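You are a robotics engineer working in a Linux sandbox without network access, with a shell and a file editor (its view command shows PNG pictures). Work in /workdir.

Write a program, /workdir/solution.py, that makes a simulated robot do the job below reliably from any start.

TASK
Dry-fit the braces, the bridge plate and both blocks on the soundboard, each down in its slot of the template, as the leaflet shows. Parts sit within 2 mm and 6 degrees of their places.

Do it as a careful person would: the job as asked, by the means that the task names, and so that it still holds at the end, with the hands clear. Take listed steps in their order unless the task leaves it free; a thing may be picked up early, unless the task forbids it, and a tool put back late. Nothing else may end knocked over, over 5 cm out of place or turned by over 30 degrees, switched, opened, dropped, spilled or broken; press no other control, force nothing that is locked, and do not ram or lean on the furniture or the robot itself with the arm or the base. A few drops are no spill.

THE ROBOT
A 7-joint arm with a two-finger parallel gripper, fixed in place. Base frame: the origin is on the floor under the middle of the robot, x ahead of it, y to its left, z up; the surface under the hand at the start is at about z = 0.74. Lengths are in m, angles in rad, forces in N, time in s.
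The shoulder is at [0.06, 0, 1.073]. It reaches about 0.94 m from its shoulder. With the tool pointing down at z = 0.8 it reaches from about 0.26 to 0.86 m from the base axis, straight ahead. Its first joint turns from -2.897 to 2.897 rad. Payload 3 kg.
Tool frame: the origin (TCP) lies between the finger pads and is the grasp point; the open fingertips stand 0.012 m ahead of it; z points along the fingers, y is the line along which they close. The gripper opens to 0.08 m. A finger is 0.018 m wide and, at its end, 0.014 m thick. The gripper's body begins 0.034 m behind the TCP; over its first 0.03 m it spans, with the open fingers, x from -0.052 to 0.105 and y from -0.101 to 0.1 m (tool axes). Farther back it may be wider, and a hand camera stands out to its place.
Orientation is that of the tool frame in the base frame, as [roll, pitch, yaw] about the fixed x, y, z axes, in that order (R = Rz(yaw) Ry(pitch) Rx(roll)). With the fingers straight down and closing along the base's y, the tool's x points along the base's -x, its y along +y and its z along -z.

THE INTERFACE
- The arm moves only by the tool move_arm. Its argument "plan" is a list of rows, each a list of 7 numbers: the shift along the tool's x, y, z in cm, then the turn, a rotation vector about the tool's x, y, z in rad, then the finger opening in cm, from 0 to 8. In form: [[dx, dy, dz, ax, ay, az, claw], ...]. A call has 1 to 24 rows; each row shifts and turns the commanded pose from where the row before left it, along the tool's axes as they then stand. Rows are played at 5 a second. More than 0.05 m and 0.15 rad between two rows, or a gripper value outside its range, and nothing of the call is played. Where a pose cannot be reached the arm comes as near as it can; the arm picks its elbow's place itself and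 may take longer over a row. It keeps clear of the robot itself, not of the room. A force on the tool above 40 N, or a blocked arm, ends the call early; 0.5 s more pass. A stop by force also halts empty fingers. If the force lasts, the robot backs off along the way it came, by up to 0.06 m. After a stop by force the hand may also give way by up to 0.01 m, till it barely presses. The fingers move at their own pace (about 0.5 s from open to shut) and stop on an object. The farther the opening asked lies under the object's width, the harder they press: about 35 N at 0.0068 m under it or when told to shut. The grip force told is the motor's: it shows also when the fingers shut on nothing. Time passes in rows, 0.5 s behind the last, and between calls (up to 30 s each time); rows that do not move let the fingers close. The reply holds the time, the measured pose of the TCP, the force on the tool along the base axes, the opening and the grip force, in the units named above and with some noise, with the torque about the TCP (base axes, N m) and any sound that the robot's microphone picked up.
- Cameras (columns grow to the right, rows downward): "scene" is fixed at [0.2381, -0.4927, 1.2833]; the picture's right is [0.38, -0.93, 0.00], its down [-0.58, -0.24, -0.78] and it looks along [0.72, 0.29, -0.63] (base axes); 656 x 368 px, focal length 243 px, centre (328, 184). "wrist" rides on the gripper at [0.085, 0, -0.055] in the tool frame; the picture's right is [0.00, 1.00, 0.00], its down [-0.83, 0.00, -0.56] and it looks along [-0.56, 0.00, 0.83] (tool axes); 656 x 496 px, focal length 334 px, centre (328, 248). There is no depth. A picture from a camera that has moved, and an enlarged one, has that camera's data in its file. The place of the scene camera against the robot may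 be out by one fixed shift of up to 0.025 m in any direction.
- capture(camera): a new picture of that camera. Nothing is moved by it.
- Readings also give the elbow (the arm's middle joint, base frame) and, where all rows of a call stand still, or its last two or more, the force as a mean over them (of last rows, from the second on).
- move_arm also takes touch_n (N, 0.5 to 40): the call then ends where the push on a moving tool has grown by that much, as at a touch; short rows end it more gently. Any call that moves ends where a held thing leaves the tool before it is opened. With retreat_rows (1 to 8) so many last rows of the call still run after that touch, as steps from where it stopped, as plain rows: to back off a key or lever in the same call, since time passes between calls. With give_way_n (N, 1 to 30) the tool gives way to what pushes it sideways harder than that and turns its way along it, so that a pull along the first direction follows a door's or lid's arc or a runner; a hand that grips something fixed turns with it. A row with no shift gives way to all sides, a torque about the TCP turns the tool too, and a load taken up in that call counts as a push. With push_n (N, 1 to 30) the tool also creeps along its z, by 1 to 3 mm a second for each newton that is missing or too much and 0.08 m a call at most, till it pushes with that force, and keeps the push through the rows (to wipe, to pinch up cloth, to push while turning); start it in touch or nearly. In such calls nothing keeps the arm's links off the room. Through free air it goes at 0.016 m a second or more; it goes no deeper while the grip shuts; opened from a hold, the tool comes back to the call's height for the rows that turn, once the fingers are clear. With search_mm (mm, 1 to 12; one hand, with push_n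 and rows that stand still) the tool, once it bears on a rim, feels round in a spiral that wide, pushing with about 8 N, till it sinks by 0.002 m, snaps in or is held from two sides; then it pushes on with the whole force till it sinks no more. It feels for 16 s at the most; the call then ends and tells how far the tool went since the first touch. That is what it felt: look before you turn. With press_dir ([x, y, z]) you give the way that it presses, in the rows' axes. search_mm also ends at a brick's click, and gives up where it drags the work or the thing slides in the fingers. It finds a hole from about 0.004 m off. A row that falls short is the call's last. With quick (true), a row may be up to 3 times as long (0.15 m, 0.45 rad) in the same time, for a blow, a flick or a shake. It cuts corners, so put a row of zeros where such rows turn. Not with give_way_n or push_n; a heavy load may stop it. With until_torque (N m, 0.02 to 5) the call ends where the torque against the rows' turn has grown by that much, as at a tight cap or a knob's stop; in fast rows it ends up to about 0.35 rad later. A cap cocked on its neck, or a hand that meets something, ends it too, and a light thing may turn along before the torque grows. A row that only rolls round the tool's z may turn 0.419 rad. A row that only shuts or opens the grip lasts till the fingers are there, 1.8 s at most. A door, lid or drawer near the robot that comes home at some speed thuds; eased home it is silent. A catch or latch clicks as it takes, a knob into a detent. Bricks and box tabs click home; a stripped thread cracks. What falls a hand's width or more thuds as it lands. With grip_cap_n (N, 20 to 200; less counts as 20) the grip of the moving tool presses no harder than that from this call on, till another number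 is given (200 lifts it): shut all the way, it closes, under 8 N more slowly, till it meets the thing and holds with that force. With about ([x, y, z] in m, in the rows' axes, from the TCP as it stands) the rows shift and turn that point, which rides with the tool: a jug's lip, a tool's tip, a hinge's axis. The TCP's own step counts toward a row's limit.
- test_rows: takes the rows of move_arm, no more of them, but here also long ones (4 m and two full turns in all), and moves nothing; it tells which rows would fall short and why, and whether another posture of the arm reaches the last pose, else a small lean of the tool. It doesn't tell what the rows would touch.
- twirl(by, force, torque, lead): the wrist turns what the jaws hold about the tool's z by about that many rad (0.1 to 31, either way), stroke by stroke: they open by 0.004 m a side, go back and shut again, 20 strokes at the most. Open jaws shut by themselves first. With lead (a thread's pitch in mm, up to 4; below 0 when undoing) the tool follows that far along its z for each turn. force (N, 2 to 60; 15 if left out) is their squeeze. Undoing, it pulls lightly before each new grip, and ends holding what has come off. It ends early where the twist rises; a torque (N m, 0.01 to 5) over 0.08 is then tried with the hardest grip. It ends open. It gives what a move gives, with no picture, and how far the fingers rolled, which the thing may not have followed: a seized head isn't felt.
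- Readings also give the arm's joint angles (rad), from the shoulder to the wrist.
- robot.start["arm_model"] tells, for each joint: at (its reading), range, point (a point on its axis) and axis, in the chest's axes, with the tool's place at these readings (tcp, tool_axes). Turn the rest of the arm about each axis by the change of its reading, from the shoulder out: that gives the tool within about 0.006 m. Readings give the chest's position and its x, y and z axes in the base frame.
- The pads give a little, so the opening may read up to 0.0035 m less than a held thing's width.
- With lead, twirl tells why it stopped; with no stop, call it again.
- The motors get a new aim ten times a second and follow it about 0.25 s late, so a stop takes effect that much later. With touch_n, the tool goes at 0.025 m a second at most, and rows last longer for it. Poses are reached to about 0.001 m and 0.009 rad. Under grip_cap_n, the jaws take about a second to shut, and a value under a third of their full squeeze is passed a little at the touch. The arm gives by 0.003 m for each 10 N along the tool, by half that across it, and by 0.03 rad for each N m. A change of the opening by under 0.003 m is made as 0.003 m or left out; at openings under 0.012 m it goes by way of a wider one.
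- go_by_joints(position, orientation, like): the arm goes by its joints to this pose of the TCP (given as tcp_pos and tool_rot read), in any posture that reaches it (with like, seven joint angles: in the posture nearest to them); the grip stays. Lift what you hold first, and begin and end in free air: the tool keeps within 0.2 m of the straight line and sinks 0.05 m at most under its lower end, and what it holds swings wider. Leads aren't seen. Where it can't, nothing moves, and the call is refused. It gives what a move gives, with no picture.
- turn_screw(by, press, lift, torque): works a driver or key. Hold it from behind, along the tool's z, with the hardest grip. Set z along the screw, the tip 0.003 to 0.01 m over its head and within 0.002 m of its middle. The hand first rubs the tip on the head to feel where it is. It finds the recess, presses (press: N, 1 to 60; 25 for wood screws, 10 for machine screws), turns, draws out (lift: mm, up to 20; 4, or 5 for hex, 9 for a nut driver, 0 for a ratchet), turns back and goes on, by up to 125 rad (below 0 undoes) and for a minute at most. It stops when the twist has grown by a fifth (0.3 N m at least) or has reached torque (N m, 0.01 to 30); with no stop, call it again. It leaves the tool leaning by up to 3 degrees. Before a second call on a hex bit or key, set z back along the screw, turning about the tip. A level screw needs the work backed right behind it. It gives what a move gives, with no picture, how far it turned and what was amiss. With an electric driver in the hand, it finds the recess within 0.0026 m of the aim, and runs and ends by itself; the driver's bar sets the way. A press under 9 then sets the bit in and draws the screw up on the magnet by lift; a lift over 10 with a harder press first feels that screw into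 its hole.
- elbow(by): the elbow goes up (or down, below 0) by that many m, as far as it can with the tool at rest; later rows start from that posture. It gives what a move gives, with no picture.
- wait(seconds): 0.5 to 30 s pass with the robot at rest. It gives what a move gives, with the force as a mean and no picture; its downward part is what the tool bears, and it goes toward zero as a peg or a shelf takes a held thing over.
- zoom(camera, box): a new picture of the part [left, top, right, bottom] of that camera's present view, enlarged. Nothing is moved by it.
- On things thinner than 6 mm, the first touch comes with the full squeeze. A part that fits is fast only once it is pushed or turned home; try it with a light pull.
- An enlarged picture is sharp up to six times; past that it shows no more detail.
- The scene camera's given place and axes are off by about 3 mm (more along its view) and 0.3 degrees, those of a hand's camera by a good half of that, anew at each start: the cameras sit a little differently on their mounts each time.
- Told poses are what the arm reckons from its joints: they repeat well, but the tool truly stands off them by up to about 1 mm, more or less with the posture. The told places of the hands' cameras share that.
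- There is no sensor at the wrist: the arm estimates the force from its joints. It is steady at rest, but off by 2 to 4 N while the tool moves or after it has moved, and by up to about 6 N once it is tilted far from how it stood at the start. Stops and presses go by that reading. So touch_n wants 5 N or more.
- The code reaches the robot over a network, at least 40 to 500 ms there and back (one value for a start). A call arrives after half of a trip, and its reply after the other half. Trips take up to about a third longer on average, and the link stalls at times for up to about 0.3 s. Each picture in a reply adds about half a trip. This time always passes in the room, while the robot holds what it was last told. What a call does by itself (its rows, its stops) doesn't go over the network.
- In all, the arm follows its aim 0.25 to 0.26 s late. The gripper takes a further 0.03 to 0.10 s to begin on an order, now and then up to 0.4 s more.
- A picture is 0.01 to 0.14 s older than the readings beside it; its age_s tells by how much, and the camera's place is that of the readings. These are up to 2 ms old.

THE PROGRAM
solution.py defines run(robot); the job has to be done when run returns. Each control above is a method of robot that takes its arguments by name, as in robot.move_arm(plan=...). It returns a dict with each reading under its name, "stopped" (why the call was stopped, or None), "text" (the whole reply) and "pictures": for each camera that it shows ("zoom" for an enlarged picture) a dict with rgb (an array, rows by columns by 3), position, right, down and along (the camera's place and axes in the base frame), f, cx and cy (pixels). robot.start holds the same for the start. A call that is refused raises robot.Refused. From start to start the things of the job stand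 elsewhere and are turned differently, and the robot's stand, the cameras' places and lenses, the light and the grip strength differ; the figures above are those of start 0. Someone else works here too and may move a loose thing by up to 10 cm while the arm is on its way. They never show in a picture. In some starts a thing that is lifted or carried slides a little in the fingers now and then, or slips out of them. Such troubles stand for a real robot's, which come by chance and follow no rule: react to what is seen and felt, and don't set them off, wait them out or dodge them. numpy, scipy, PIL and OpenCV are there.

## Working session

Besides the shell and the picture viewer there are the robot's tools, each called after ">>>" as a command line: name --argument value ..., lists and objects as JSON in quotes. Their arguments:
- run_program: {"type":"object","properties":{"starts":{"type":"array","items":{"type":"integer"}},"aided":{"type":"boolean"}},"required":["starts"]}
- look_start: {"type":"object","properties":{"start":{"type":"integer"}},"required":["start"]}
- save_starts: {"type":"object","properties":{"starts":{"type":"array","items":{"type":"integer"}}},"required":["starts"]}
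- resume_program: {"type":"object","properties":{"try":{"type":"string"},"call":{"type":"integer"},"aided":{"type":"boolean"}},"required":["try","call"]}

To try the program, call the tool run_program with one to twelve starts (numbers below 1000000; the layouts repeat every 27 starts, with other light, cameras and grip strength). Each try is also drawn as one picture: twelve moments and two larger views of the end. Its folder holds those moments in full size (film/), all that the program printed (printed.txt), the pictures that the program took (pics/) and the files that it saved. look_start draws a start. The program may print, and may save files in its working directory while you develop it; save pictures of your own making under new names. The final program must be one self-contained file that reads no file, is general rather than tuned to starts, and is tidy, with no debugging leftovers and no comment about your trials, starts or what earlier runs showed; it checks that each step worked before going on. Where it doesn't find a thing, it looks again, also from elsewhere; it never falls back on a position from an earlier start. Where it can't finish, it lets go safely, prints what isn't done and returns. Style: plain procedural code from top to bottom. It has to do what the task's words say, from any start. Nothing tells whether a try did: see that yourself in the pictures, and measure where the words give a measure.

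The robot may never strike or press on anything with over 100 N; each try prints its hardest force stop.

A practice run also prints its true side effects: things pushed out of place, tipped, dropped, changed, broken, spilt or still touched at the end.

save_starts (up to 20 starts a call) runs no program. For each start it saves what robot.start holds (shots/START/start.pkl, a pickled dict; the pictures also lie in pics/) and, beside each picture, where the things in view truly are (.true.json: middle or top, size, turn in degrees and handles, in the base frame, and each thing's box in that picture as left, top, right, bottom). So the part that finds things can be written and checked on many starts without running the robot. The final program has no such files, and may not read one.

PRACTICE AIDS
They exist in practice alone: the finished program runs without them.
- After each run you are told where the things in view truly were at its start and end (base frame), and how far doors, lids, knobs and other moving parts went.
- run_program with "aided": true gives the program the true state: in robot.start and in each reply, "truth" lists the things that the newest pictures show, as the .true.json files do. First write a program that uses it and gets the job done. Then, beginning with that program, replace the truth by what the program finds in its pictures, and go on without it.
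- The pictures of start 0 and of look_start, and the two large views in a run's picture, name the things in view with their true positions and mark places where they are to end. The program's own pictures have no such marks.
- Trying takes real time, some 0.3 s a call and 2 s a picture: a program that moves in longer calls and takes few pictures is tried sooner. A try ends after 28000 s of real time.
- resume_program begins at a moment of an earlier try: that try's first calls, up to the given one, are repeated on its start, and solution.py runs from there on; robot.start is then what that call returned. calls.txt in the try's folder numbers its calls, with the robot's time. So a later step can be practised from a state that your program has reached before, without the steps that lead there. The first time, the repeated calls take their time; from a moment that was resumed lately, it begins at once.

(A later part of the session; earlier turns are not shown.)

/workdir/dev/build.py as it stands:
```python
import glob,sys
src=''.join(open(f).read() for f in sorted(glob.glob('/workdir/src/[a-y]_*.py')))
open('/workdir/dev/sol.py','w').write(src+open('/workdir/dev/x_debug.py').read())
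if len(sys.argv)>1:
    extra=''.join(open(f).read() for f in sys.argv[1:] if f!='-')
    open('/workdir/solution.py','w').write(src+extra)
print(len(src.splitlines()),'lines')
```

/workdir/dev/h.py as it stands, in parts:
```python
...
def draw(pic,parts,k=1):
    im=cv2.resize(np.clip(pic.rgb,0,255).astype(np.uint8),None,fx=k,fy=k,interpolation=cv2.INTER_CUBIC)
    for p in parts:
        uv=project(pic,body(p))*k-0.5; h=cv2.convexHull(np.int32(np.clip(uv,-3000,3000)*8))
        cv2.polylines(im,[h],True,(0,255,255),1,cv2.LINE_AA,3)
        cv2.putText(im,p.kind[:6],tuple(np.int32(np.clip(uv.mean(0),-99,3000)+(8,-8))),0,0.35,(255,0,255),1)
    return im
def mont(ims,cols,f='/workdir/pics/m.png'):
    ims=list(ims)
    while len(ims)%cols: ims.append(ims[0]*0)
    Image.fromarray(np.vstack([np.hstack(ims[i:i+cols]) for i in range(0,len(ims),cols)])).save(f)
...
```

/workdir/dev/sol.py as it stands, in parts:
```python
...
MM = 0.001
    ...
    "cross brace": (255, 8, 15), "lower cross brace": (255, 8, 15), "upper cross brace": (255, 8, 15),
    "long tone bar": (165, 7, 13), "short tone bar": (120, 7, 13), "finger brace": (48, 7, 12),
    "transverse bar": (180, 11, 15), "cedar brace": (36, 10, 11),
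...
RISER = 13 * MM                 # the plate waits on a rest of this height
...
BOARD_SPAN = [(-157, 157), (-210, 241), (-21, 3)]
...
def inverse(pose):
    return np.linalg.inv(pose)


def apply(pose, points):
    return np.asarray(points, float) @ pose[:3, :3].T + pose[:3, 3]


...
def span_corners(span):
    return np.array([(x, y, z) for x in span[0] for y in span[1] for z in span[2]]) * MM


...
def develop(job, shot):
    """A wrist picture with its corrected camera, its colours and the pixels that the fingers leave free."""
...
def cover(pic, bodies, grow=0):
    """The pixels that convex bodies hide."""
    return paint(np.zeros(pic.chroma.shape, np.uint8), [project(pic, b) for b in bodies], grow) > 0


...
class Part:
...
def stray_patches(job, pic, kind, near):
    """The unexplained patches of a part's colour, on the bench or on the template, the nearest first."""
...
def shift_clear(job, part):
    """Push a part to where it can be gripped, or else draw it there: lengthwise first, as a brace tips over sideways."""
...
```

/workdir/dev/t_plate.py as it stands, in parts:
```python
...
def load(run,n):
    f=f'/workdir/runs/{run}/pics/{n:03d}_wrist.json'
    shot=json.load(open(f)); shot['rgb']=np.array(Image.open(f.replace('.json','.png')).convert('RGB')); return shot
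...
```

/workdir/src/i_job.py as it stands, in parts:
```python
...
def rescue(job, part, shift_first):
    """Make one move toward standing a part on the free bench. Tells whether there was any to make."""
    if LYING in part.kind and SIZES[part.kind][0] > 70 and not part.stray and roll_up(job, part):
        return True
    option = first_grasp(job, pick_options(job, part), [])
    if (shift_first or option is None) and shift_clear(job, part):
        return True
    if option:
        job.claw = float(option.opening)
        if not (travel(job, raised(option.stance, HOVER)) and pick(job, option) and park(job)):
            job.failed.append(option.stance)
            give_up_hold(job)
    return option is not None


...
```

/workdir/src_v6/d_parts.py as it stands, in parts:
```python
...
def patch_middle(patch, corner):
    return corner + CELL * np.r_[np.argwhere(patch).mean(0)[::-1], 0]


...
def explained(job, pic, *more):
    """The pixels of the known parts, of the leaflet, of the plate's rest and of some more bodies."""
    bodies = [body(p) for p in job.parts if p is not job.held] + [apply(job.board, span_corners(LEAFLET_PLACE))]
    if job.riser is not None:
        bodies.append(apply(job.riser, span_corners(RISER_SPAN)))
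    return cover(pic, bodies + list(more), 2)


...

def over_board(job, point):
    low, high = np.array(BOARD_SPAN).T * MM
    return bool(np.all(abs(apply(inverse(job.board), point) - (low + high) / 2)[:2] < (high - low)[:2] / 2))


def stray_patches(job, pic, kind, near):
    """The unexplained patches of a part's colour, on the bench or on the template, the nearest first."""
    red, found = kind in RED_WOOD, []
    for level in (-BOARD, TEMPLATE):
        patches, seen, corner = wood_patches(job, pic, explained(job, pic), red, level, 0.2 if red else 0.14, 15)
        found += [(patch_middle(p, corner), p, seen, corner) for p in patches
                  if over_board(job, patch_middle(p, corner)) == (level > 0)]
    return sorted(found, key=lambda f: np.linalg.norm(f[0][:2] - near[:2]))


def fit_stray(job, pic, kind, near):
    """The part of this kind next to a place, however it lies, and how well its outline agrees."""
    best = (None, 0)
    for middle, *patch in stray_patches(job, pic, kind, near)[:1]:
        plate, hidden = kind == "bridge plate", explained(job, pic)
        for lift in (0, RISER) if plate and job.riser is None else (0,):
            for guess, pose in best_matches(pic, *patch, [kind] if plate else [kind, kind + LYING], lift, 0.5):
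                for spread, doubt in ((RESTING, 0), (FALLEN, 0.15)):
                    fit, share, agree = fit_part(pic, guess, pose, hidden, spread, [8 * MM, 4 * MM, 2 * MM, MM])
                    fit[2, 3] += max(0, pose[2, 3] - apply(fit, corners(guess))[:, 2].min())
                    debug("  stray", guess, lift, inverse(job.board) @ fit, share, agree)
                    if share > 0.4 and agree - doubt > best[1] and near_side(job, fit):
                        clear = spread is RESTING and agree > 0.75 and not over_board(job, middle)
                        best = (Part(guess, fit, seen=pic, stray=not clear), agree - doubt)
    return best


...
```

View /workdir/runs/068_start49/pics/096_wrist.png

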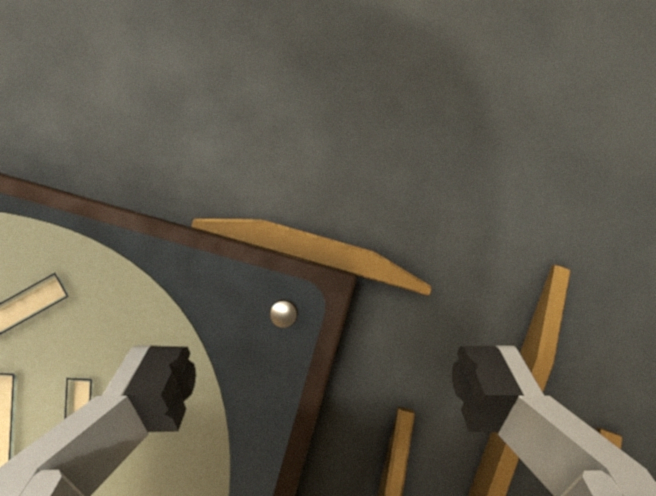

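```bash
cd /workdir && cat dev/h.py; cat dev/t_plate.py | head -40; cat dev/sf.py; python3 dev/sf.py '064_*' | cut -c1-220 | head -120
```

```text
from sol import *
import pickle,time,json,glob
from PIL import Image
np.set_printoptions(precision=1,suppress=True,linewidth=200)
def truth(s):
    T=[]
    for f in glob.glob(f'/workdir/shots/{s%27}/pics/*.true.json')+glob.glob(f'/workdir/runs/01[12]_start{s%27}/pics/*.true.json'):
        for t in json.load(open(f))['things']:
            m=np.array(t['centre'])
            if not any(np.linalg.norm(m-u[1])<0.005 for u in T): T.append((t['name'],m,t['yaw']))
    return T
def draw(pic,parts,k=1):
    im=cv2.resize(np.clip(pic.rgb,0,255).astype(np.uint8),None,fx=k,fy=k,interpolation=cv2.INTER_CUBIC)
    for p in parts:
        uv=project(pic,body(p))*k-0.5; h=cv2.convexHull(np.int32(np.clip(uv,-3000,3000)*8))
        cv2.polylines(im,[h],True,(0,255,255),1,cv2.LINE_AA,3)
        cv2.putText(im,p.kind[:6],tuple(np.int32(np.clip(uv.mean(0),-99,3000)+(8,-8))),0,0.35,(255,0,255),1)
    return im
def mont(ims,cols,f='/workdir/pics/m.png'):
    ims=list(ims)
    while len(ims)%cols: ims.append(ims[0]*0)
    Image.fromarray(np.vstack([np.hstack(ims[i:i+cols]) for i in range(0,len(ims),cols)])).save(f)
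def replay(run,i):
    run=glob.glob(f'/workdir/runs/{run}')[0]
    L=pickle.load(open(run+'/log.pkl','rb'))[i]
    for f in sorted(glob.glob(run+'/pics/*_wrist.json'))[1:][i:]:
        shot=json.load(open(f))
        if np.linalg.norm(np.array(shot['position'])-L['told'][:3,3])<1.5e-4: break
    shot['rgb']=np.array(Image.open(f.replace('.json','.png')).convert('RGB'))
    job=SimpleNamespace(**L); job.parts=[Part(**{k:v for k,v in p.items() if k!='held'}) for p in L['parts']]
    job.held=next((p for p,q in zip(job.parts,L['parts']) if q['held']),None); job.shoulder=np.array([0.06,0,1.073]); job.failed=[]; job.waiting=[]; job.stood_at=np.zeros(3)
    return job,develop(job,shot)
from h import *
def load(run,n):
    f=f'/workdir/runs/{run}/pics/{n:03d}_wrist.json'
    shot=json.load(open(f)); shot['rgb']=np.array(Image.open(f.replace('.json','.png')).convert('RGB')); return shot
run='013_start0'
job=SimpleNamespace(mount=np.eye(4),white=np.ones(3,np.float32),parts=[],held=None,opening=0.08)
def dev(n,op=0.08):
    s=load(run,n); 
    told=frame(s['position']); told[:3,:3]=np.column_stack([s['right'],s['down'],s['along']])
    camtool=frame(CAMERA_AT); camtool[:3,:3]=np.column_stack([[0,1,0],[-np.cos(CAMERA_TILT),0,-np.sin(CAMERA_TILT)],[-np.sin(CAMERA_TILT),0,np.cos(CAMERA_TILT)]])
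    job.tool=told@inverse(camtool); job.opening=op
    return develop(job,s)
pic=dev(0)
board, score = match_soundboard(pic, np.array([0.6, 0, 0.74 + BOARD]), 0.35, np.arange(60) * 6 * DEG, 6 * MM)
board, score = match_soundboard(pic, board[:3, 3], 0.02, heading(board) + np.arange(-5, 6) * DEG, 2 * MM)
board, count = fit_template(pic, board, ~pic.free, [5 * MM] * 3 + [0.005, 0.005, 0.02], [3 * MM, 2 * MM, MM, MM])
job.board=frame((*board[:2,3],0.761),(0,0,heading(board)))
views=[]
for n in (9,12,14):
    pic=dev(n)
    board, count = fit_template(pic, job.board, ~pic.free, [5 * MM] * 3 + [0.01] * 3, [4 * MM, 3 * MM, 2 * MM, MM, MM])
    views.append((pic.told, inverse(pic.camera) @ board)); print(count)
marks = np.array([(x, y, 0) for x in (-0.06, 0.06) for y in (-0.06, 0.06)])
def misfit(x):
    places = apply(job.board @ frame((*x[6:8], 0), (0, 0, x[8])), marks)
    errors = [apply(told @ frame(x[:3], x[3:6]) @ seen, marks) - places for told, seen in views]
    return np.r_[np.ravel(errors) / (0.5 * MM), x[:3] / (3 * MM), x[3:6] / 0.004]
x = least_squares(misfit, np.zeros(9)).x
job.mount, job.board = frame(x[:3], x[3:6]), job.board @ frame((*x[6:8], 0), (0, 0, x[8]))
print(x*1000)
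ims=[]
def top(pic,pose,z,k=8):
    xs,ys=np.meshgrid(np.arange(-88,88,1/k),np.arange(-24,24,1/k))
    P=apply(pose,np.dstack([xs,ys,0*xs+z])*MM)
    im=np.clip(sample(pic.rgb,project(pic,P)),0,255).astype(np.uint8).copy()
    o=(np.array(PLATE_OUTLINE)+(88,24))*k
    cv2.polylines(im,[np.int32(o*8)],True,(0,255,255),1,cv2.LINE_AA,3)
    return im
pic=dev(42,0.038)
c=cast(pic,apply(pic.camera,np.array([(325-328)/pic.f,(255-248)/pic.f,1.])),0.743)
"""Recovery summary: per slot with trouble, the sequence of finds."""
import sys,re,glob
for run in sys.argv[1:]:
  for d in sorted(glob.glob(f'/workdir/runs/{run}')):
    print('==',d.split('/')[-1]); out=[]; slot=''; n0=n=0
    def flush():
        if any(o[0] in 'Ffn' for o in out): print('  ',slot,'[%d calls]'%(n-n0),' | '.join(out[:14]),'...%d'%len(out) if len(out)>14 else '')
    tr=''
    for l in open(d+'/log.txt'):
        m=re.match(r'    #(\d+)',l)
        if m: n=int(m[1])
        if l.startswith('slot'): flush(); out=[]; slot=l[7:20]; n0=n
        elif l.startswith('FAULT'): out.append('FAULT')
        elif l.startswith('STOP<') and 'left the tool' in l: out.append('FSLIP')
        elif l.startswith('TRUTH'): tr=re.search(r'T\((\w+) \[([^\]]*)\] z(\S+) (t\w+)',l); tr=tr and '%s,%s,%s'%(tr[1][:1],tr[3].split('/')[0],tr[4])
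        elif l.startswith('found'):
            m=re.search(r'found (.*?) \[(\S+) (\S+) (\S+) \| (\S+) (\S+) (\S+)\] (\w+)',l)
            out.append('f%s%s(%.0f,%.0f,%.0f°;%s)'%('L' if 'side' in m[1] else '','S' if m[8]=='True' else '',float(m[2]),float(m[3]),float(m[7]),tr))
        elif l.startswith(('not found','no plan','CRASH')): out.append(l.strip()[:9])
    flush()
== 064_start29
   bridge plate' [30 calls] FAULT | f(2,-398,33°;c,-21,t0) 
   lower cross b [31 calls] f(-70,286,4°;l,-21,t0) 
   upper cross b [78 calls] FAULT | fL(12,347,1°;u,-21,t90) | fL(-150,441,2°;u,-21,t90) | fL(-149,441,2°;u,-21,t90) | fL(-148,437,2°;u,-21,t90) | fL(-148,431,2°;u,-21,t90) | f(-148,437,2°;u,-21,t0) 
   finger brace' [30 calls] FAULT | f(-83,-277,6°;f,-21,t0) 
   cedar brace', [43 calls] FAULT | f(-29,-305,130°;c,-21,t0) | FSLIP | f(-97,-245,140°;c,-21,t0) 
   tail block',  [45 calls] FSLIP | f(-90,-259,90°;c,0,t0) 
== 064_start34
   bridge plate' [31 calls] FAULT | f(-88,-373,54°;c,-21,t0) 
   finger brace' [45 calls] FAULT | fS(-88,-174,171°;f,3,t0) | f(-270,-239,135°;f,-21,t0) 
   transverse ba [38 calls] FAULT | f(49,276,0°;t,-21,t0) 
   cedar brace', [87 calls] FAULT | fL(-9,-277,132°;c,-21,t90) | fL(-30,-279,135°;c,-21,t90) | fL(-33,-285,136°;c,-21,t90) | fL(-26,-281,127°;c,-21,t90) | fL(-46,-296,127°;c,-21,t90) | fL(-39,-292,127°;c,-21,t90) | f(-17
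== 064_start35
   bridge plate' [123 calls] FAULT | f(32,-371,10°;c,-21,t0) | f(-241,-401,46°;f,-21,t0) | FSLIP | fS(-66,-59,12°;f,-21,t0) | FSLIP | fS(-137,-165,-12°;f,-21,t0) | fS(-137,-165,-12°;f,-21,t0) | fS(-135,-156,-12°;f,-21,t0
   short tone ba [74 calls] FSLIP | fS(-14,178,12°;s,3,t0) | f(-1,440,-0°;s,-21,t0) | FSLIP | fS(-20,186,12°;s,3,t0) | f(-30,440,180°;s,-21,t0) 
   finger brace' [100 calls] FAULT | fS(-30,-162,154°;f,3,t0) | FAULT | fL(-103,-257,-25°;f,-21,t90) | fL(-103,-258,-25°;f,-21,t90) | fL(-104,-260,-25°;f,-21,t90) | fL(-104,-260,-25°;f,-21,t90) | fL(-103,-258,-25°;f,-21,
   finger brace' [216 calls] fL(-104,-259,-24°;f,-21,t90) | fL(-104,-258,-24°;f,-21,t90) | fL(-103,-257,-24°;f,-21,t90) | fL(-103,-255,-25°;f,-21,t90) | fL(-90,-280,-46°;f,-21,t90) | fL(-106,-292,121°;f,-21,t90) | fL(-10
   cedar brace', [33 calls] FAULT | f(-6,-259,119°;c,-21,t0) 
   cedar brace', [52 calls] fS(-52,-94,90°;c,0,t5) | f(-90,-279,90°;c,-21,t0) 
== 064_start36
   lower cross b [71 calls] FAULT | fLS(-79,262,173°;l,-21,t48) | fLS(-74,263,175°;l,-21,t45) | f(-74,264,175°;l,-21,t0) 
   finger brace' [43 calls] FAULT | f(-91,-275,173°;f,-21,t0) | FAULT | f(-4,-249,26°;f,-21,t0) 
   cedar brace', [50 calls] fS(-51,-98,90°;c,0,t6) | f(-60,-280,91°;c,-21,t0) 
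   tail block',  [119 calls] FAULT | fLS(123,-231,154°;c,0,t0) | fLS(122,-234,156°;c,0,t0) | fLS(129,-243,-17°;c,0,t0) | fLS(129,-244,-17°;c,0,t0) | fLS(129,-250,-14°;c,0,t0) | fL(128,-258,167°;c,0,t0) | fL(125,-268,168°
== 064_start45
   bridge plate' [44 calls] FAULT | fS(5,-84,-24°;f,-21,t0) | f(-211,442,-0°;u,-21,t0) 
   short tone ba [63 calls] FAULT | fL(-5,442,164°;s,-21,t90) | fL(-6,439,164°;s,-21,t90) | fL(-7,435,164°;s,-21,t90) | f(-9,427,164°;s,-21,t0) 
   finger brace' [98 calls] FAULT | fLS(-18,-110,-64°;f,3,t90) | fL(-269,-439,-45°;f,-21,t90) | fL(-268,-439,-45°;f,-21,t90) | fL(-271,-442,-43°;f,-21,t90) | fL(-286,-458,-41°;f,-21,t90) | fL(-287,-461,-40°;f,-21,t90) | 
   finger brace' [692 calls] fL(-286,-464,-38°;f,-21,t90) | fL(-285,-463,-38°;f,-21,t90) | fL(-284,-463,-38°;f,-21,t90) | fL(-284,-463,-38°;f,-21,t90) | fL(-285,-465,-38°;f,-21,t90) | fL(-287,-467,-38°;f,-21,t90) | fL(-2
   cedar brace', [48 calls] FAULT | fL(-28,-248,-138°;c,-21,t90) | fL(-31,-245,-138°;c,-21,t90) | f(-31,-243,41°;c,-21,t0) 
== 064_start46
   bridge plate' [148 calls] FSLIP | fS(49,-312,-5°;c,-21,t0) | fS(49,-312,-4°;c,-21,t0) | fS(54,-261,24°;f,-21,t90) | fS(30,-270,23°;f,-21,t0) | f(34,-283,15°;f,-21,t0) | FAULT | fL(53,-251,-159°;f,-21,t90) | fL(53,-251
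   lower cross b [52 calls] f(22,265,180°;l,-21,t0) | f(22,265,180°;l,-21,t0) | f(22,265,180°;l,-21,t0) 
   long tone bar [31 calls] FSLIP | f(-7,327,2°;l,-21,t0) 
   short tone ba [29 calls] FSLIP | f(16,288,10°;s,-21,t0) 
   finger brace' [113 calls] FAULT | fS(32,-91,155°;f,3,t0) | FAULT | fLS(-0,-148,72°;f,3,t90) | fL(-0,-279,45°;f,-21,t90) | fL(3,-283,44°;f,-21,t90) | fL(6,-286,44°;f,-21,t90) | fL(7,-286,44°;f,-21,t90) | fL(7,-285,44°;
   finger brace' [335 calls] fL(-9,-236,-155°;f,-21,t90) | fL(-1,-254,-156°;f,-21,t90) | fL(-61,-280,-135°;f,-21,t90) | fL(-60,-280,-135°;f,-21,t90) | fL(-65,-276,-135°;f,-21,t90) | fL(-64,-276,-135°;f,-21,t90) | fL(-68,
   finger brace' [330 calls] fL(22,-302,40°;f,-21,t90) | fL(24,-302,41°;f,-21,t90) | fL(24,-304,40°;f,-21,t90) | fL(24,-304,39°;f,-21,t90) | fL(25,-304,39°;f,-21,t90) | fL(24,-303,39°;f,-21,t90) | fL(24,-303,39°;f,-21,t9
== 064_start49
   lower cross b [63 calls] FAULT | fS(-12,134,152°;l,3,t0) | f(-267,402,90°;l,-21,t0) | f(-308,436,92°;l,-21,t0) 
   upper cross b [30 calls] FSLIP | f(-57,322,170°;u,-21,t0) 
   long tone bar [56 calls] FAULT | fLS(8,211,10°;l,3,t90) | fL(-60,319,0°;l,-21,t90) | f(-60,325,-0°;l,-21,t0) 
   short tone ba [35 calls] FAULT | f(-74,441,176°;s,-21,t0) 
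   cedar brace', [30 calls] FSLIP | FAULT | f(-34,-319,136°;c,-21,t0) 
== 064_start50
   finger brace' [150 calls] FAULT | f(-7,-226,164°;f,-21,t0) | FAULT | fL(-20,-229,167°;f,-21,t0) | FAULT | fL(-107,-236,24°;f,-21,t90) | fL(-240,-200,46°;f,-21,t90) | fL(-239,-200,46°;f,-21,t90) | fL(-244,-195,46°;f,-2
   finger brace' [81 calls] no plan | fS(25,-238,180°;f,-21,t0) | fS(24,-238,180°;f,-21,t0) | fS(25,-238,-180°;f,-21,t0) | fLS(1,-236,165°;f,-21,t0) | f(-1,-281,134°;f,-21,t0) 
   finger brace' [59 calls] no plan | f(5,-228,164°;f,-21,t0) | no plan | f(23,-234,164°;f,-21,t0) 
   finger brace' [604 calls] fL(-234,-204,47°;f,-21,t90) | fL(-237,-202,50°;f,-21,t90) | fL(-233,-205,52°;f,-21,t90) | fL(-228,-208,52°;f,-21,t90) | fL(-236,-202,51°;f,-21,t90) | fL(-249,-191,51°;f,-21,t90) | fL(-264,-17
   cedar brace', [31 calls] FAULT | fL(49,-234,-58°;c,-21,t90) | fL(30,-280,-46°;c,-21,t90) | CRASH Tra 
```

```bash
cd /workdir && python3 dev/build.py && cd dev && cat > t_stray.py <<'EOF'
from h import *
import sys
def replay2(run,i):
    run=glob.glob(f'/workdir/runs/{run}')[0]
    L=pickle.load(open(run+'/log.pkl','rb'))[i]
    for f in sorted(glob.glob(run+'/pics/*_wrist.json')):
        shot=json.load(open(f))
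        if np.linalg.norm(np.array(shot['position'])-L['told'][:3,3])<1.5e-4: g=f;break
    shot['rgb']=np.array(Image.open(f.replace('.json','.png')).convert('RGB'))
    job=SimpleNamespace(**L); job.parts=[Part(**{k:v for k,v in p.items() if k!='held'}) for p in L['parts']]
    job.held=None; job.shoulder=np.array([0.06,0,1.073]); job.failed=[]; job.waiting=[]; job.stood_at=np.zeros(3)
    return job,develop(job,shot)
if __name__=='__main__':
    job,pic=replay2('068_start49',13)
    near=apply(job.board,(-0.165,0.22,0))
    for m,p,seen,corner in stray_patches(job,pic,'short tone bar',near): print(apply(inverse(job.board),m)*1000,p.sum())
    print(apply(inverse(job.board),pic.camera[:3,3])*1000)
    for t in job.truth: print(t['name'],apply(inverse(job.board),t['centre'])*1000,t.get('tilt'))
    im=draw(pic,job.parts)
    im[cover(pic,[apply(job.board,span_corners(BOARD_SPAN))])]//=2
    mont([im],1)
EOF
python3 t_stray.py
```

```text
1524 lines
[-151.4  224.7    3. ] 629
[-169.   228.3  147.9]
lower cross brace [ 25.6 293.7 -12.7] 0
upper cross brace [-64.3 333.8 -13.7] 0
transverse bar [-29.3 382.8 -13.7] 0
long tone bar [  9.8 413.7 -14.7] 0
short tone bar [-167.5  221.   -17.7] 90
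finger brace [-108.2 -253.1  -14.7] 0
finger brace [  -6.2 -268.2  -14.7] 0
finger brace [-204.2 -260.9  -14.7] 0
finger brace [ -84.3 -295.1  -14.7] 0
finger brace [ -99.4 -350.1  -14.7] 0
finger brace [  16.6 -363.3  -14.7] 0
cedar brace [-199.3 -310.   -15.7] 0
cedar brace [ -85.4 -384.1  -15.7] 0
cedar brace [ -88.5 -455.1  -15.7] 0
cedar brace [-145.5 -422.   -15.7] 0
neck block [ 177.8 -248.5   13.3] 0
```

View /workdir/pics/m.png

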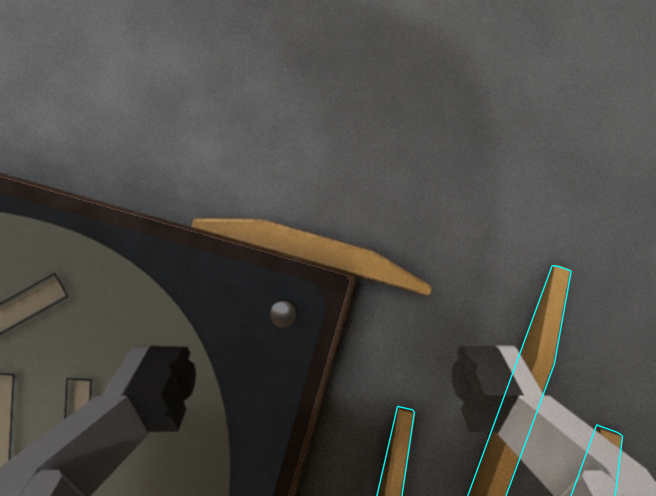

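```bash
cd /workdir && python3 - <<'EOF'
import re
p='src/d_parts.py'; s=open(p).read()
s=s.replace('''def over_board(job, point):
    low, high = np.array(BOARD_SPAN).T * MM
    return bool(np.all(abs(apply(inverse(job.board), point) - (low + high) / 2)[:2] < (high - low)[:2] / 2))
''','''def past_board(job, point):
    """How far a point lies outside of the board's edge, seen from above."""
    low, high = np.array(BOARD_SPAN).T * MM
    return (abs(apply(inverse(job.board), point) - (low + high) / 2) - (high - low) / 2)[:2].max()
''')
s=s.replace('''    """The unexplained patches of a part's colour, on the bench or on the template, the nearest first."""''','''    """The unexplained patches of a part's colour, the nearest first. One at the board's edge may lie on either level."""''')
s=s.replace('''                  if over_board(job, patch_middle(p, corner)) == (level > 0)]''','''                  if np.sign(level) * past_board(job, patch_middle(p, corner)) < 15 * MM]''')
s=s.replace('''    best = (None, 0)
    for middle, *patch in stray_patches(job, pic, kind, near)[:1]:
        plate, hidden = kind == "bridge plate", explained(job, pic)
        for lift in (0, RISER) if plate and job.riser is None else (0,):
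''','''    best, plate, hidden = (None, 0), kind == "bridge plate", explained(job, pic)
    for middle, *patch in {found[0][2]: found for found in stray_patches(job, pic, kind, near)[1::-1]}.values():
        for lift in (0, RISER) if plate and job.riser is None else (0,):
''')
open(p,'w').write(s)
EOF
grep -v "^    #" runs/064_start35/log.txt | sed -n 1,90p | cut -c1-160; echo; grep -v "^    #" runs/064_start46/log.txt | sed -n 1,100p | cut -c1-160
```

```text
  pic 0
  pic 1
  pic 2
  pic 3
  pic 4
slot ('bridge plate', 0, 77, 0)
plan bridge plate [-52.9 0.0 5.6 | 0.0 156.0 0.0] 34.91 False
  pic 5
FAULT bridge plate 0.29
TROUBLE 0.00
  pic 6
  pic 7
  stray bridge plate 0 [32.3 -370.8 -20.8 | -0.0 -0.0 9.8] 0.82 0.97
  stray bridge plate 0 [31.5 -370.6 -18.0 | -2.1 0.8 9.6] 0.82 1.00
TRUTH bridge T(ceda [-48 -28] z-21/-13 t0) [('neck block', 0)]
found bridge plate [32.3 -370.8 -20.8 | -0.0 -0.0 9.8] False
plan bridge plate [-12.0 0.0 11.7 | 0.0 180.0 0.0] 0.32 True
  pic 8
  pic 9
held [-0.2 -0.4 0.0 | -0.0 -0.0 -0.2] 0.83 0.64 [1 0]
TROUBLE 28.30
  pic 10
  pic 11
  stray bridge plate 0 [-240.8 -400.8 -21.0 | -0.0 0.0 45.6] 1.00 1.00
  stray bridge plate 0 [-240.6 -400.8 -20.5 | -0.3 0.2 45.6] 1.00 1.00
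TRUTH bridge T(fing [140  36] z-21/-12 t0) [('neck block', 0)]
found bridge plate [-240.8 -400.8 -21.0 | -0.0 0.0 45.6] False
plan bridge plate [-0.0 0.0 11.7 | 0.0 180.0 0.0] 0.22 True
  pic 12
STOP<15: the held thing left the tool; the command>
TROUBLE 0.00
  pic 13
  pic 14
  stray bridge plate 0 [-66.4 -59.2 3.0 | -0.0 0.0 12.5] 1.00 1.00
  stray bridge plate 0 [-66.3 -59.2 3.4 | -0.0 0.3 12.5] 1.00 1.00
TRUTH bridge T(fing [ -26 -196] z-21/-12 t0) [('neck block', 0)]
found bridge plate [-66.4 -59.2 3.0 | -0.0 0.0 12.5] True
STOP<1: the force on the tool passed its limit at >
STOP<7: the held thing left the tool; the commande>
  pic 15
  pic 16
  stray bridge plate 0 [-136.9 -165.4 3.0 | -0.0 0.0 -11.6] 1.00 1.00
  stray bridge plate 0 [-136.8 -165.5 3.5 | -0.5 0.3 -11.6] 1.00 1.00
TRUTH bridge T(fing [-28 -80] z-21/-12 t0) [('neck block', 0)]
found bridge plate [-136.9 -165.4 3.0 | -0.0 0.0 -11.6] True
  pic 17
  pic 18
  stray bridge plate 0 [-136.6 -165.0 3.0 | -0.0 0.0 -11.6] 1.00 1.00
  stray bridge plate 0 [-136.6 -165.0 3.1 | -0.4 0.1 -11.6] 1.00 1.00
TRUTH bridge T(fing [-29 -80] z-21/-12 t0) [('neck block', 0)]
found bridge plate [-136.6 -165.0 3.0 | -0.0 0.0 -11.6] True
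  pic 19
  pic 20
  stray bridge plate 0 [-134.8 -156.1 3.0 | -0.0 0.0 -11.8] 1.00 1.00
  stray bridge plate 0 [-134.8 -156.1 3.1 | -0.2 0.1 -11.8] 1.00 1.00
TRUTH bridge T(fing [-28 -89] z-21/-12 t0) [('neck block', 0)]
found bridge plate [-134.8 -156.1 3.0 | -0.0 0.0 -11.8] True
  pic 21
  pic 22
  stray bridge plate 0 [-135.1 -156.2 3.0 | -0.0 0.0 -11.8] 1.00 1.00
  stray bridge plate 0 [-135.1 -156.3 3.1 | -0.2 0.1 -11.8] 1.00 1.00
TRUTH bridge T(fing [-28 -89] z-21/-12 t0) [('neck block', 0)]
found bridge plate [-135.1 -156.2 3.0 | -0.0 0.0 -11.8] True
  pic 23
  pic 24
  stray bridge plate 0 [-239.9 -320.1 -21.0 | -0.0 0.0 -45.1] 1.00 1.00
  stray bridge plate 0 [-239.9 -320.2 -20.6 | -0.3 0.3 -45.1] 1.00 1.00
TRUTH bridge T(fing [19 82] z-21/-12 t0) [('neck block', 0)]
found bridge plate [-239.9 -320.1 -21.0 | -0.0 0.0 -45.1] False
plan bridge plate [0.0 -0.0 11.7 | -180.0 0.0 0.0] 0.21 True
  pic 25
  pic 26
held [0.3 0.1 0.0 | 0.0 0.0 -0.0] 0.85 0.99 [1 1]
board [0.2 0.0 0.4 | -0.1 0.1 -0.0] 390
down [-0.5 0.1 3.7 | 0.1 0.1 0.0]
  pic 27
board [-0.2 -0.3 -0.4 | -0.0 0.1 -0.0] 672
seated bridge T(lowe [ 23 199] z-21/-9 t0) [0.1 -0.0 -0.0 | -0.0 0.0 0.2] 0.33 0.34 1.00
slot ('lower cross brace', -30.05, 30.05, -45)
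  pic 28
plan lower cross brace [-96.0 0.0 16.8 | 0.0 180.0 0.0] 1.73 True
  pic 29
  pic 30
held [0.7 -0.1 0.0 | -0.0 0.0 -0.0] 0.40 1.00 [1 0]
board [-0.2 0.0 0.3 | -0.1 0.0 0.0] 290
down [0.1 -0.5 0.3 | 0.1 -0.1 -0.2]
  pic 31
board [0.3 -0.2 -0.3 | -0.1 0.0 -0.0] 714
seated lower  T(lowe [0 0] z0/0 t0) [-0.3 -0.1 0.0 | 0.0 0.0 0.0] 0.34 0.61 0.98
slot ('upper cross brace', 30.05, 30.05, -135)

  pic 0
  pic 1
  pic 2
  pic 3
  pic 4
slot ('bridge plate', 0, 77, 0)
plan bridge plate [-41.7 0.0 12.8 | 0.0 172.0 0.0] 2.01 True
  pic 5
STOP<6: the held thing left the tool; the commande>
TROUBLE 0.00
  pic 6
  pic 7
  stray bridge plate 0 [49.0 -313.4 -20.9 | -0.0 -0.0 -4.7] 1.00 0.61
  stray bridge plate 0 [48.6 -312.5 -15.1 | -1.7 0.3 -4.7] 1.00 0.77
TRUTH bridge T(ceda [  4 -18] z-21/-13 t0) [('neck block', 0)]
found bridge plate [48.6 -312.5 -15.1 | -1.7 0.3 -4.7] True
  pic 8
  pic 9
  stray bridge plate 0 [49.5 -313.3 -20.9 | -0.0 -0.0 -4.4] 1.00 0.62
  stray bridge plate 0 [49.1 -312.3 -15.1 | -2.2 0.6 -4.5] 1.00 0.79
TRUTH bridge T(ceda [  5 -19] z-21/-13 t0) [('neck block', 0)]
found bridge plate [49.1 -312.3 -15.1 | -2.2 0.6 -4.5] True
  pic 10
  pic 11
  stray bridge plate 0 [55.8 -261.5 -21.0 | 0.0 -0.0 22.4] 0.96 0.52
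  stray bridge plate 0 [53.8 -260.8 -14.7 | 11.3 -1.9 23.6] 0.96 1.00
TRUTH bridge T(fing [29 12] z-21/-17 t90) [('neck block', 0)]
found bridge plate [53.8 -260.8 -14.7 | 11.3 -1.9 23.6] True
  pic 12
  pic 13
  stray bridge plate 0 [32.2 -270.6 -21.0 | 0.0 -0.0 22.1] 0.95 0.51
  stray bridge plate 0 [30.2 -269.9 -14.8 | 11.1 -1.9 23.4] 0.95 1.00
TRUTH bridge T(fing [-16  20] z-21/-12 t0) [('neck block', 0)]
found bridge plate [30.2 -269.9 -14.8 | 11.1 -1.9 23.4] True
  pic 14
  pic 15
  stray bridge plate 0 [34.4 -283.1 -21.0 | 0.0 0.0 15.3] 1.00 1.00
  stray bridge plate 0 [34.4 -283.5 -20.2 | 0.8 -0.6 15.4] 1.00 1.00
TRUTH bridge T(fing [-19  31] z-21/-12 t0) [('neck block', 0)]
found bridge plate [34.4 -283.1 -21.0 | 0.0 0.0 15.3] False
plan finger brace [0.0 0.0 16.8 | 0.0 180.0 0.0] 5.24 False
  pic 16
FAULT finger brace 0.15
TROUBLE 0.00
  pic 17
  pic 18
  stray finger brace on its side 0 [52.9 -251.1 -21.0 | -0.0 -0.0 -159.3] 0.84 1.00
  stray finger brace on its side 0 [54.9 -251.4 -20.5 | 2.1 -0.6 -159.6] 0.86 1.00
  stray finger brace 0 [53.7 -251.8 -21.0 | -0.0 -0.0 21.9] 0.98 0.48
  stray finger brace 0 [52.9 -251.1 -18.9 | 0.5 -0.6 22.7] 0.97 0.45
  stray finger brace on its side 0 [48.0 -253.9 -21.0 | 0.0 -0.0 21.9] 0.79 0.43
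  stray finger brace on its side 0 [53.1 -252.1 -19.5 | 0.3 -0.8 28.2] 0.78 0.41
TRUTH finger T(fing [-1  1] z-21/-21 t90) [('neck block', 0)]
found finger brace on its side [52.9 -251.1 -21.0 | -0.0 -0.0 -159.3] False
  pic 19
  pic 20
  stray finger brace on its side 0 [52.7 -251.0 -21.0 | -0.0 -0.0 -158.7] 0.77 0.98
  stray finger brace on its side 0 [54.7 -251.3 -20.5 | 2.0 -0.2 -159.1] 0.83 1.00
  stray finger brace on its side 0 [49.4 -253.4 -21.0 | 0.0 -0.0 19.3] 0.74 0.41
  stray finger brace on its side 0 [48.4 -252.3 -17.6 | 0.6 -1.5 21.9] 0.78 0.41
  stray finger brace 0 [53.6 -251.5 -21.0 | -0.0 -0.0 21.6] 0.96 0.49
  stray finger brace 0 [53.2 -251.3 -20.1 | -0.4 -0.5 21.5] 0.96 0.47
TRUTH finger T(fing [-1  1] z-21/-21 t90) [('neck block', 0)]
found finger brace on its side [52.7 -251.0 -21.0 | -0.0 -0.0 -158.7] False
  pic 21
  pic 22
  stray finger brace on its side 0 [-150.3 -439.1 -21.0 | 0.0 -0.0 -136.0] 1.00 1.00
  stray finger brace on its side 0 [-150.2 -439.3 -20.9 | 0.7 -2.0 -136.0] 1.00 1.00
  stray finger brace 0 [-149.2 -440.4 -21.0 | -0.0 -0.0 44.0] 1.00 0.52
  stray finger brace 0 [-149.2 -440.4 -19.5 | -1.9 -0.8 44.0] 1.00 0.55
TRUTH finger T(fing [0 1] z-21/-21 t90) [('neck block', 0)]
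found finger brace on its side [-150.3 -439.1 -21.0 | 0.0 -0.0 -136.0] False
  pic 23
  pic 24
  stray finger brace on its side 0 [-151.5 -437.4 -21.0 | 0.0 -0.0 -135.1] 1.00 1.00
  stray finger brace on its side 0 [-151.3 -437.5 -20.8 | 1.1 -2.2 -135.1] 1.00 1.00
  stray finger brace 0 [-150.4 -438.6 -21.0 | -0.0 -0.0 44.9] 1.00 0.52
  stray finger brace 0 [-150.3 -438.5 -19.2 | -2.0 -1.0 44.9] 1.00 0.58
TRUTH finger T(fing [1 1] z-21/-21 t90) [('neck block', 0)]
found finger brace on its side [-151.5 -437.4 -21.0 | 0.0 -0.0 -135.1] False
  pic 25
  pic 26
  stray finger brace on its side 0 [-154.6 -434.3 -21.0 | 0.0 -0.0 -138.5] 1.00 1.00
  stray finger brace on its side 0 [-154.4 -434.5 -20.8 | 0.8 -2.5 -138.5] 1.00 1.00
  stray finger brace 0 [-153.6 -435.6 -21.0 | -0.0 -0.0 41.6] 1.00 0.51
  stray finger brace 0 [-153.5 -435.4 -19.2 | -1.8 -0.8 41.6] 1.00 0.55
TRUTH finger T(fing [1 1] z-21/-21 t90) [('neck block', 0)]
found finger brace on its side [-154.6 -434.3 -21.0 | 0.0 -0.0 -138.5] False
  pic 27
  pic 28
  stray finger brace on its side 0 [-154.7 -434.1 -21.0 | 0.0 -0.0 -138.7] 1.00 1.00
  stray finger brace on its side 0 [-154.6 -434.2 -20.8 | 1.1 -2.3 -138.7] 1.00 1.00
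  stray finger brace 0 [-153.6 -435.3 -21.0 | -0.0 -0.0 41.5] 1.00 0.50
  stray finger brace 0 [-153.7 -435.3 -19.2 | -1.8 -0.9 41.5] 1.00 0.54
TRUTH finger T(fing [0 1] z-21/-21 t90) [('neck block', 0)]
found finger brace on its side [-154.7 -434.1 -21.0 | 0.0 -0.0 -138.7] False
  pic 29
  pic 30
  stray finger brace on its side 0 [-155.2 -433.5 -21.0 | 0.0 -0.0 -138.5] 1.00 1.00
  stray finger brace on its side 0 [-155.0 -433.7 -20.8 | 0.7 -2.5 -138.5] 1.00 1.00
```

```bash
cd /workdir && python3 - <<'EOF'
p='src/d_parts.py'; s=open(p).read()
s=s.replace('''    best, plate, hidden = (None, 0), kind == "bridge plate", explained(job, pic)
    for middle, *patch in {found[0][2]: found for found in stray_patches(job, pic, kind, near)[1::-1]}.values():
''','''    best, plate, hidden = (None, 0), kind == "bridge plate", explained(job, pic)
    nearest = stray_patches(job, pic, kind, near)[:2]
    for patch in [found[1:] for found in nearest if np.linalg.norm(found[0] - nearest[0][0]) < 50 * MM]:
''')
s=s.replace('''agree > 0.75 and not over_board(job, middle)''','''agree > 0.75 and fit[2, 3] < job.board[2, 3]''')
open(p,'w').write(s)
p='src/i_job.py'; s=open(p).read()
s=s.replace('''    if (shift_first or option is None) and shift_clear(job, part):''','''    if (option is None or shift_first and part.stray) and shift_clear(job, part):''')
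open(p,'w').write(s)
EOF
grep -n "over_board" src/*; python3 dev/build.py; cd dev; cat > t_stray2.py <<'EOF'
from t_stray import *
for i in (10,13):
    job,pic=replay2('068_start49',i)
    print(i); p,a=fit_stray(job,pic,'short tone bar',apply(job.board,(-0.165,0.22,0))); print(p.kind,p.stray,a)
EOF
python3 t_stray2.py; grep -v "^    #" ../runs/064_start50/log.txt | grep -n -A12 "no plan" | cut -c1-150 | head -70
```

```text
1525 lines
10
  stray short tone bar 0 [-163.8 230.0 3.0 | 0.0 -0.0 90.4] 1.00 0.48
  stray short tone bar 0 [-165.4 236.3 17.2 | -9.7 -6.5 90.3] 1.00 0.41
  stray short tone bar on its side 0 [-164.0 212.8 3.0 | -0.0 -0.0 -86.3] 1.00 0.58
  stray short tone bar on its side 0 [-164.3 214.1 11.2 | -8.1 -3.8 -86.4] 1.00 0.58
  stray short tone bar on its side 0 [-165.6 218.2 3.0 | 0.0 0.0 88.6] 1.00 0.35
  stray short tone bar on its side 0 [-165.7 229.8 3.9 | 0.7 -0.6 93.2] 1.00 0.34
  stray short tone bar on its side 0 [-166.3 221.9 -20.9 | -0.0 0.0 -89.9] 1.00 1.00
  stray short tone bar on its side 0 [-166.7 222.3 -17.5 | -6.3 1.9 -89.9] 1.00 0.98
  stray short tone bar 0 [-162.9 221.7 -21.0 | -0.0 -0.0 90.3] 1.00 0.59
  stray short tone bar 0 [-162.9 222.0 -18.6 | -1.1 -0.8 90.3] 1.00 0.45
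short tone bar on its side False 1.0
13
  stray short tone bar 0 [-164.4 230.8 3.0 | -0.0 0.0 90.6] 1.00 0.54
  stray short tone bar 0 [-165.7 238.5 19.3 | -11.8 -7.5 90.1] 1.00 0.32
  stray short tone bar on its side 0 [-165.9 227.8 3.0 | 0.0 -0.0 -90.2] 1.00 0.49
  stray short tone bar on its side 0 [-166.4 220.6 5.4 | -3.9 0.7 -89.6] 1.00 0.95
  stray short tone bar on its side 0 [-166.6 228.2 3.0 | 0.0 0.0 92.1] 1.00 0.39
  stray short tone bar on its side 0 [-166.1 229.1 3.9 | 0.9 -0.5 93.0] 1.00 0.38
  stray short tone bar on its side 0 [-166.3 221.9 -20.9 | -0.0 0.0 -90.1] 1.00 0.94
  stray short tone bar on its side 0 [-166.4 221.5 -18.6 | -2.4 1.7 -89.9] 1.00 0.96
  stray short tone bar 0 [-162.8 221.4 -21.0 | -0.0 -0.0 90.4] 1.00 0.57
  stray short tone bar 0 [-162.8 222.0 -18.7 | -0.5 -0.2 90.4] 1.00 0.58
short tone bar on its side False 0.9436619718309859
197:no plan
198-  pic 56
199-  pic 57
200-  stray finger brace on its side 0 [23.1 -234.5 -21.0 | -0.0 0.0 -180.0] 1.00 0.44
201-  stray finger brace on its side 0 [21.0 -233.8 -19.0 | -2.0 0.3 179.7] 1.00 0.38
202-  stray finger brace on its side 0 [17.0 -238.0 -21.0 | 0.0 -0.0 -0.9] 1.00 0.38
203-  stray finger brace on its side 0 [9.3 -235.9 -15.6 | 0.3 -2.3 -1.3] 1.00 0.39
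204-  stray finger brace 0 [24.6 -237.6 -21.0 | -0.0 -0.0 179.9] 1.00 0.45
205-  stray finger brace 0 [22.1 -236.6 -17.3 | -2.2 -3.2 179.3] 1.00 0.47
206-  pic 58
207-  pic 59
208-  stray finger brace on its side 0 [22.2 -234.1 -21.0 | -0.0 0.0 179.6] 1.00 0.38
209-  stray finger brace on its side 0 [13.6 -232.5 -6.7 | -5.2 -2.1 173.0] 1.00 0.34
--
294:no plan
295-  pic 87
296-  pic 88
297-  stray finger brace 0 [5.0 -228.5 -21.0 | -0.0 -0.0 163.6] 1.00 1.00
298-  stray finger brace 0 [5.0 -228.5 -20.6 | -0.1 -0.9 163.6] 1.00 1.00
299-TRUTH finger T(fing [0 0] z-21/-21 t0) [('neck block', 0)]
300-found finger brace [5.0 -228.5 -21.0 | -0.0 -0.0 163.6] False
301:no plan
302-  pic 89
303-  pic 90
304-  stray finger brace 0 [23.4 -234.2 -21.0 | 0.0 -0.0 163.7] 1.00 1.00
305-  stray finger brace 0 [23.6 -234.3 -20.5 | 1.6 -0.6 163.6] 1.00 1.00
306-TRUTH finger T(fing [0 1] z-21/-21 t0) [('neck block', 0)]
307-found finger brace [23.4 -234.2 -21.0 | 0.0 -0.0 163.7] False
308-plan finger brace [-17.1 0.0 17.9 | 0.0 172.0 0.0] 8.27 True
309-  pic 91
310-  pic 92
311-held [1.8 -0.5 0.0 | 0.0 0.0 0.1] 0.14 1.00 [1 0]
312-board [0.2 0.4 0.5 | 0.0 0.0 -0.0] 46
313-down [0.1 0.5 2.9 | -0.0 0.2 -0.1]
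--
394:no plan
395-  pic 120
396-  pic 121
397-  pic 122
398-  pic 123
399-  pic 124
400-  pic 125
401-  pic 126
402-  pic 127
403-  pic 128
404-  pic 129
405-  pic 130
406-  pic 131
--
471:no plan
472-  pic 148
473-  pic 149
474-  pic 150
475-  pic 151
476-  pic 152
477-  pic 153
478-  pic 154
479-  pic 155
480-  pic 156
481-  pic 157
482-  pic 158
483-  pic 159
--
551:no plan
552-  pic 178
553-  pic 179
554-  pic 180
555-  pic 181
556-  pic 182
557-  pic 183
```

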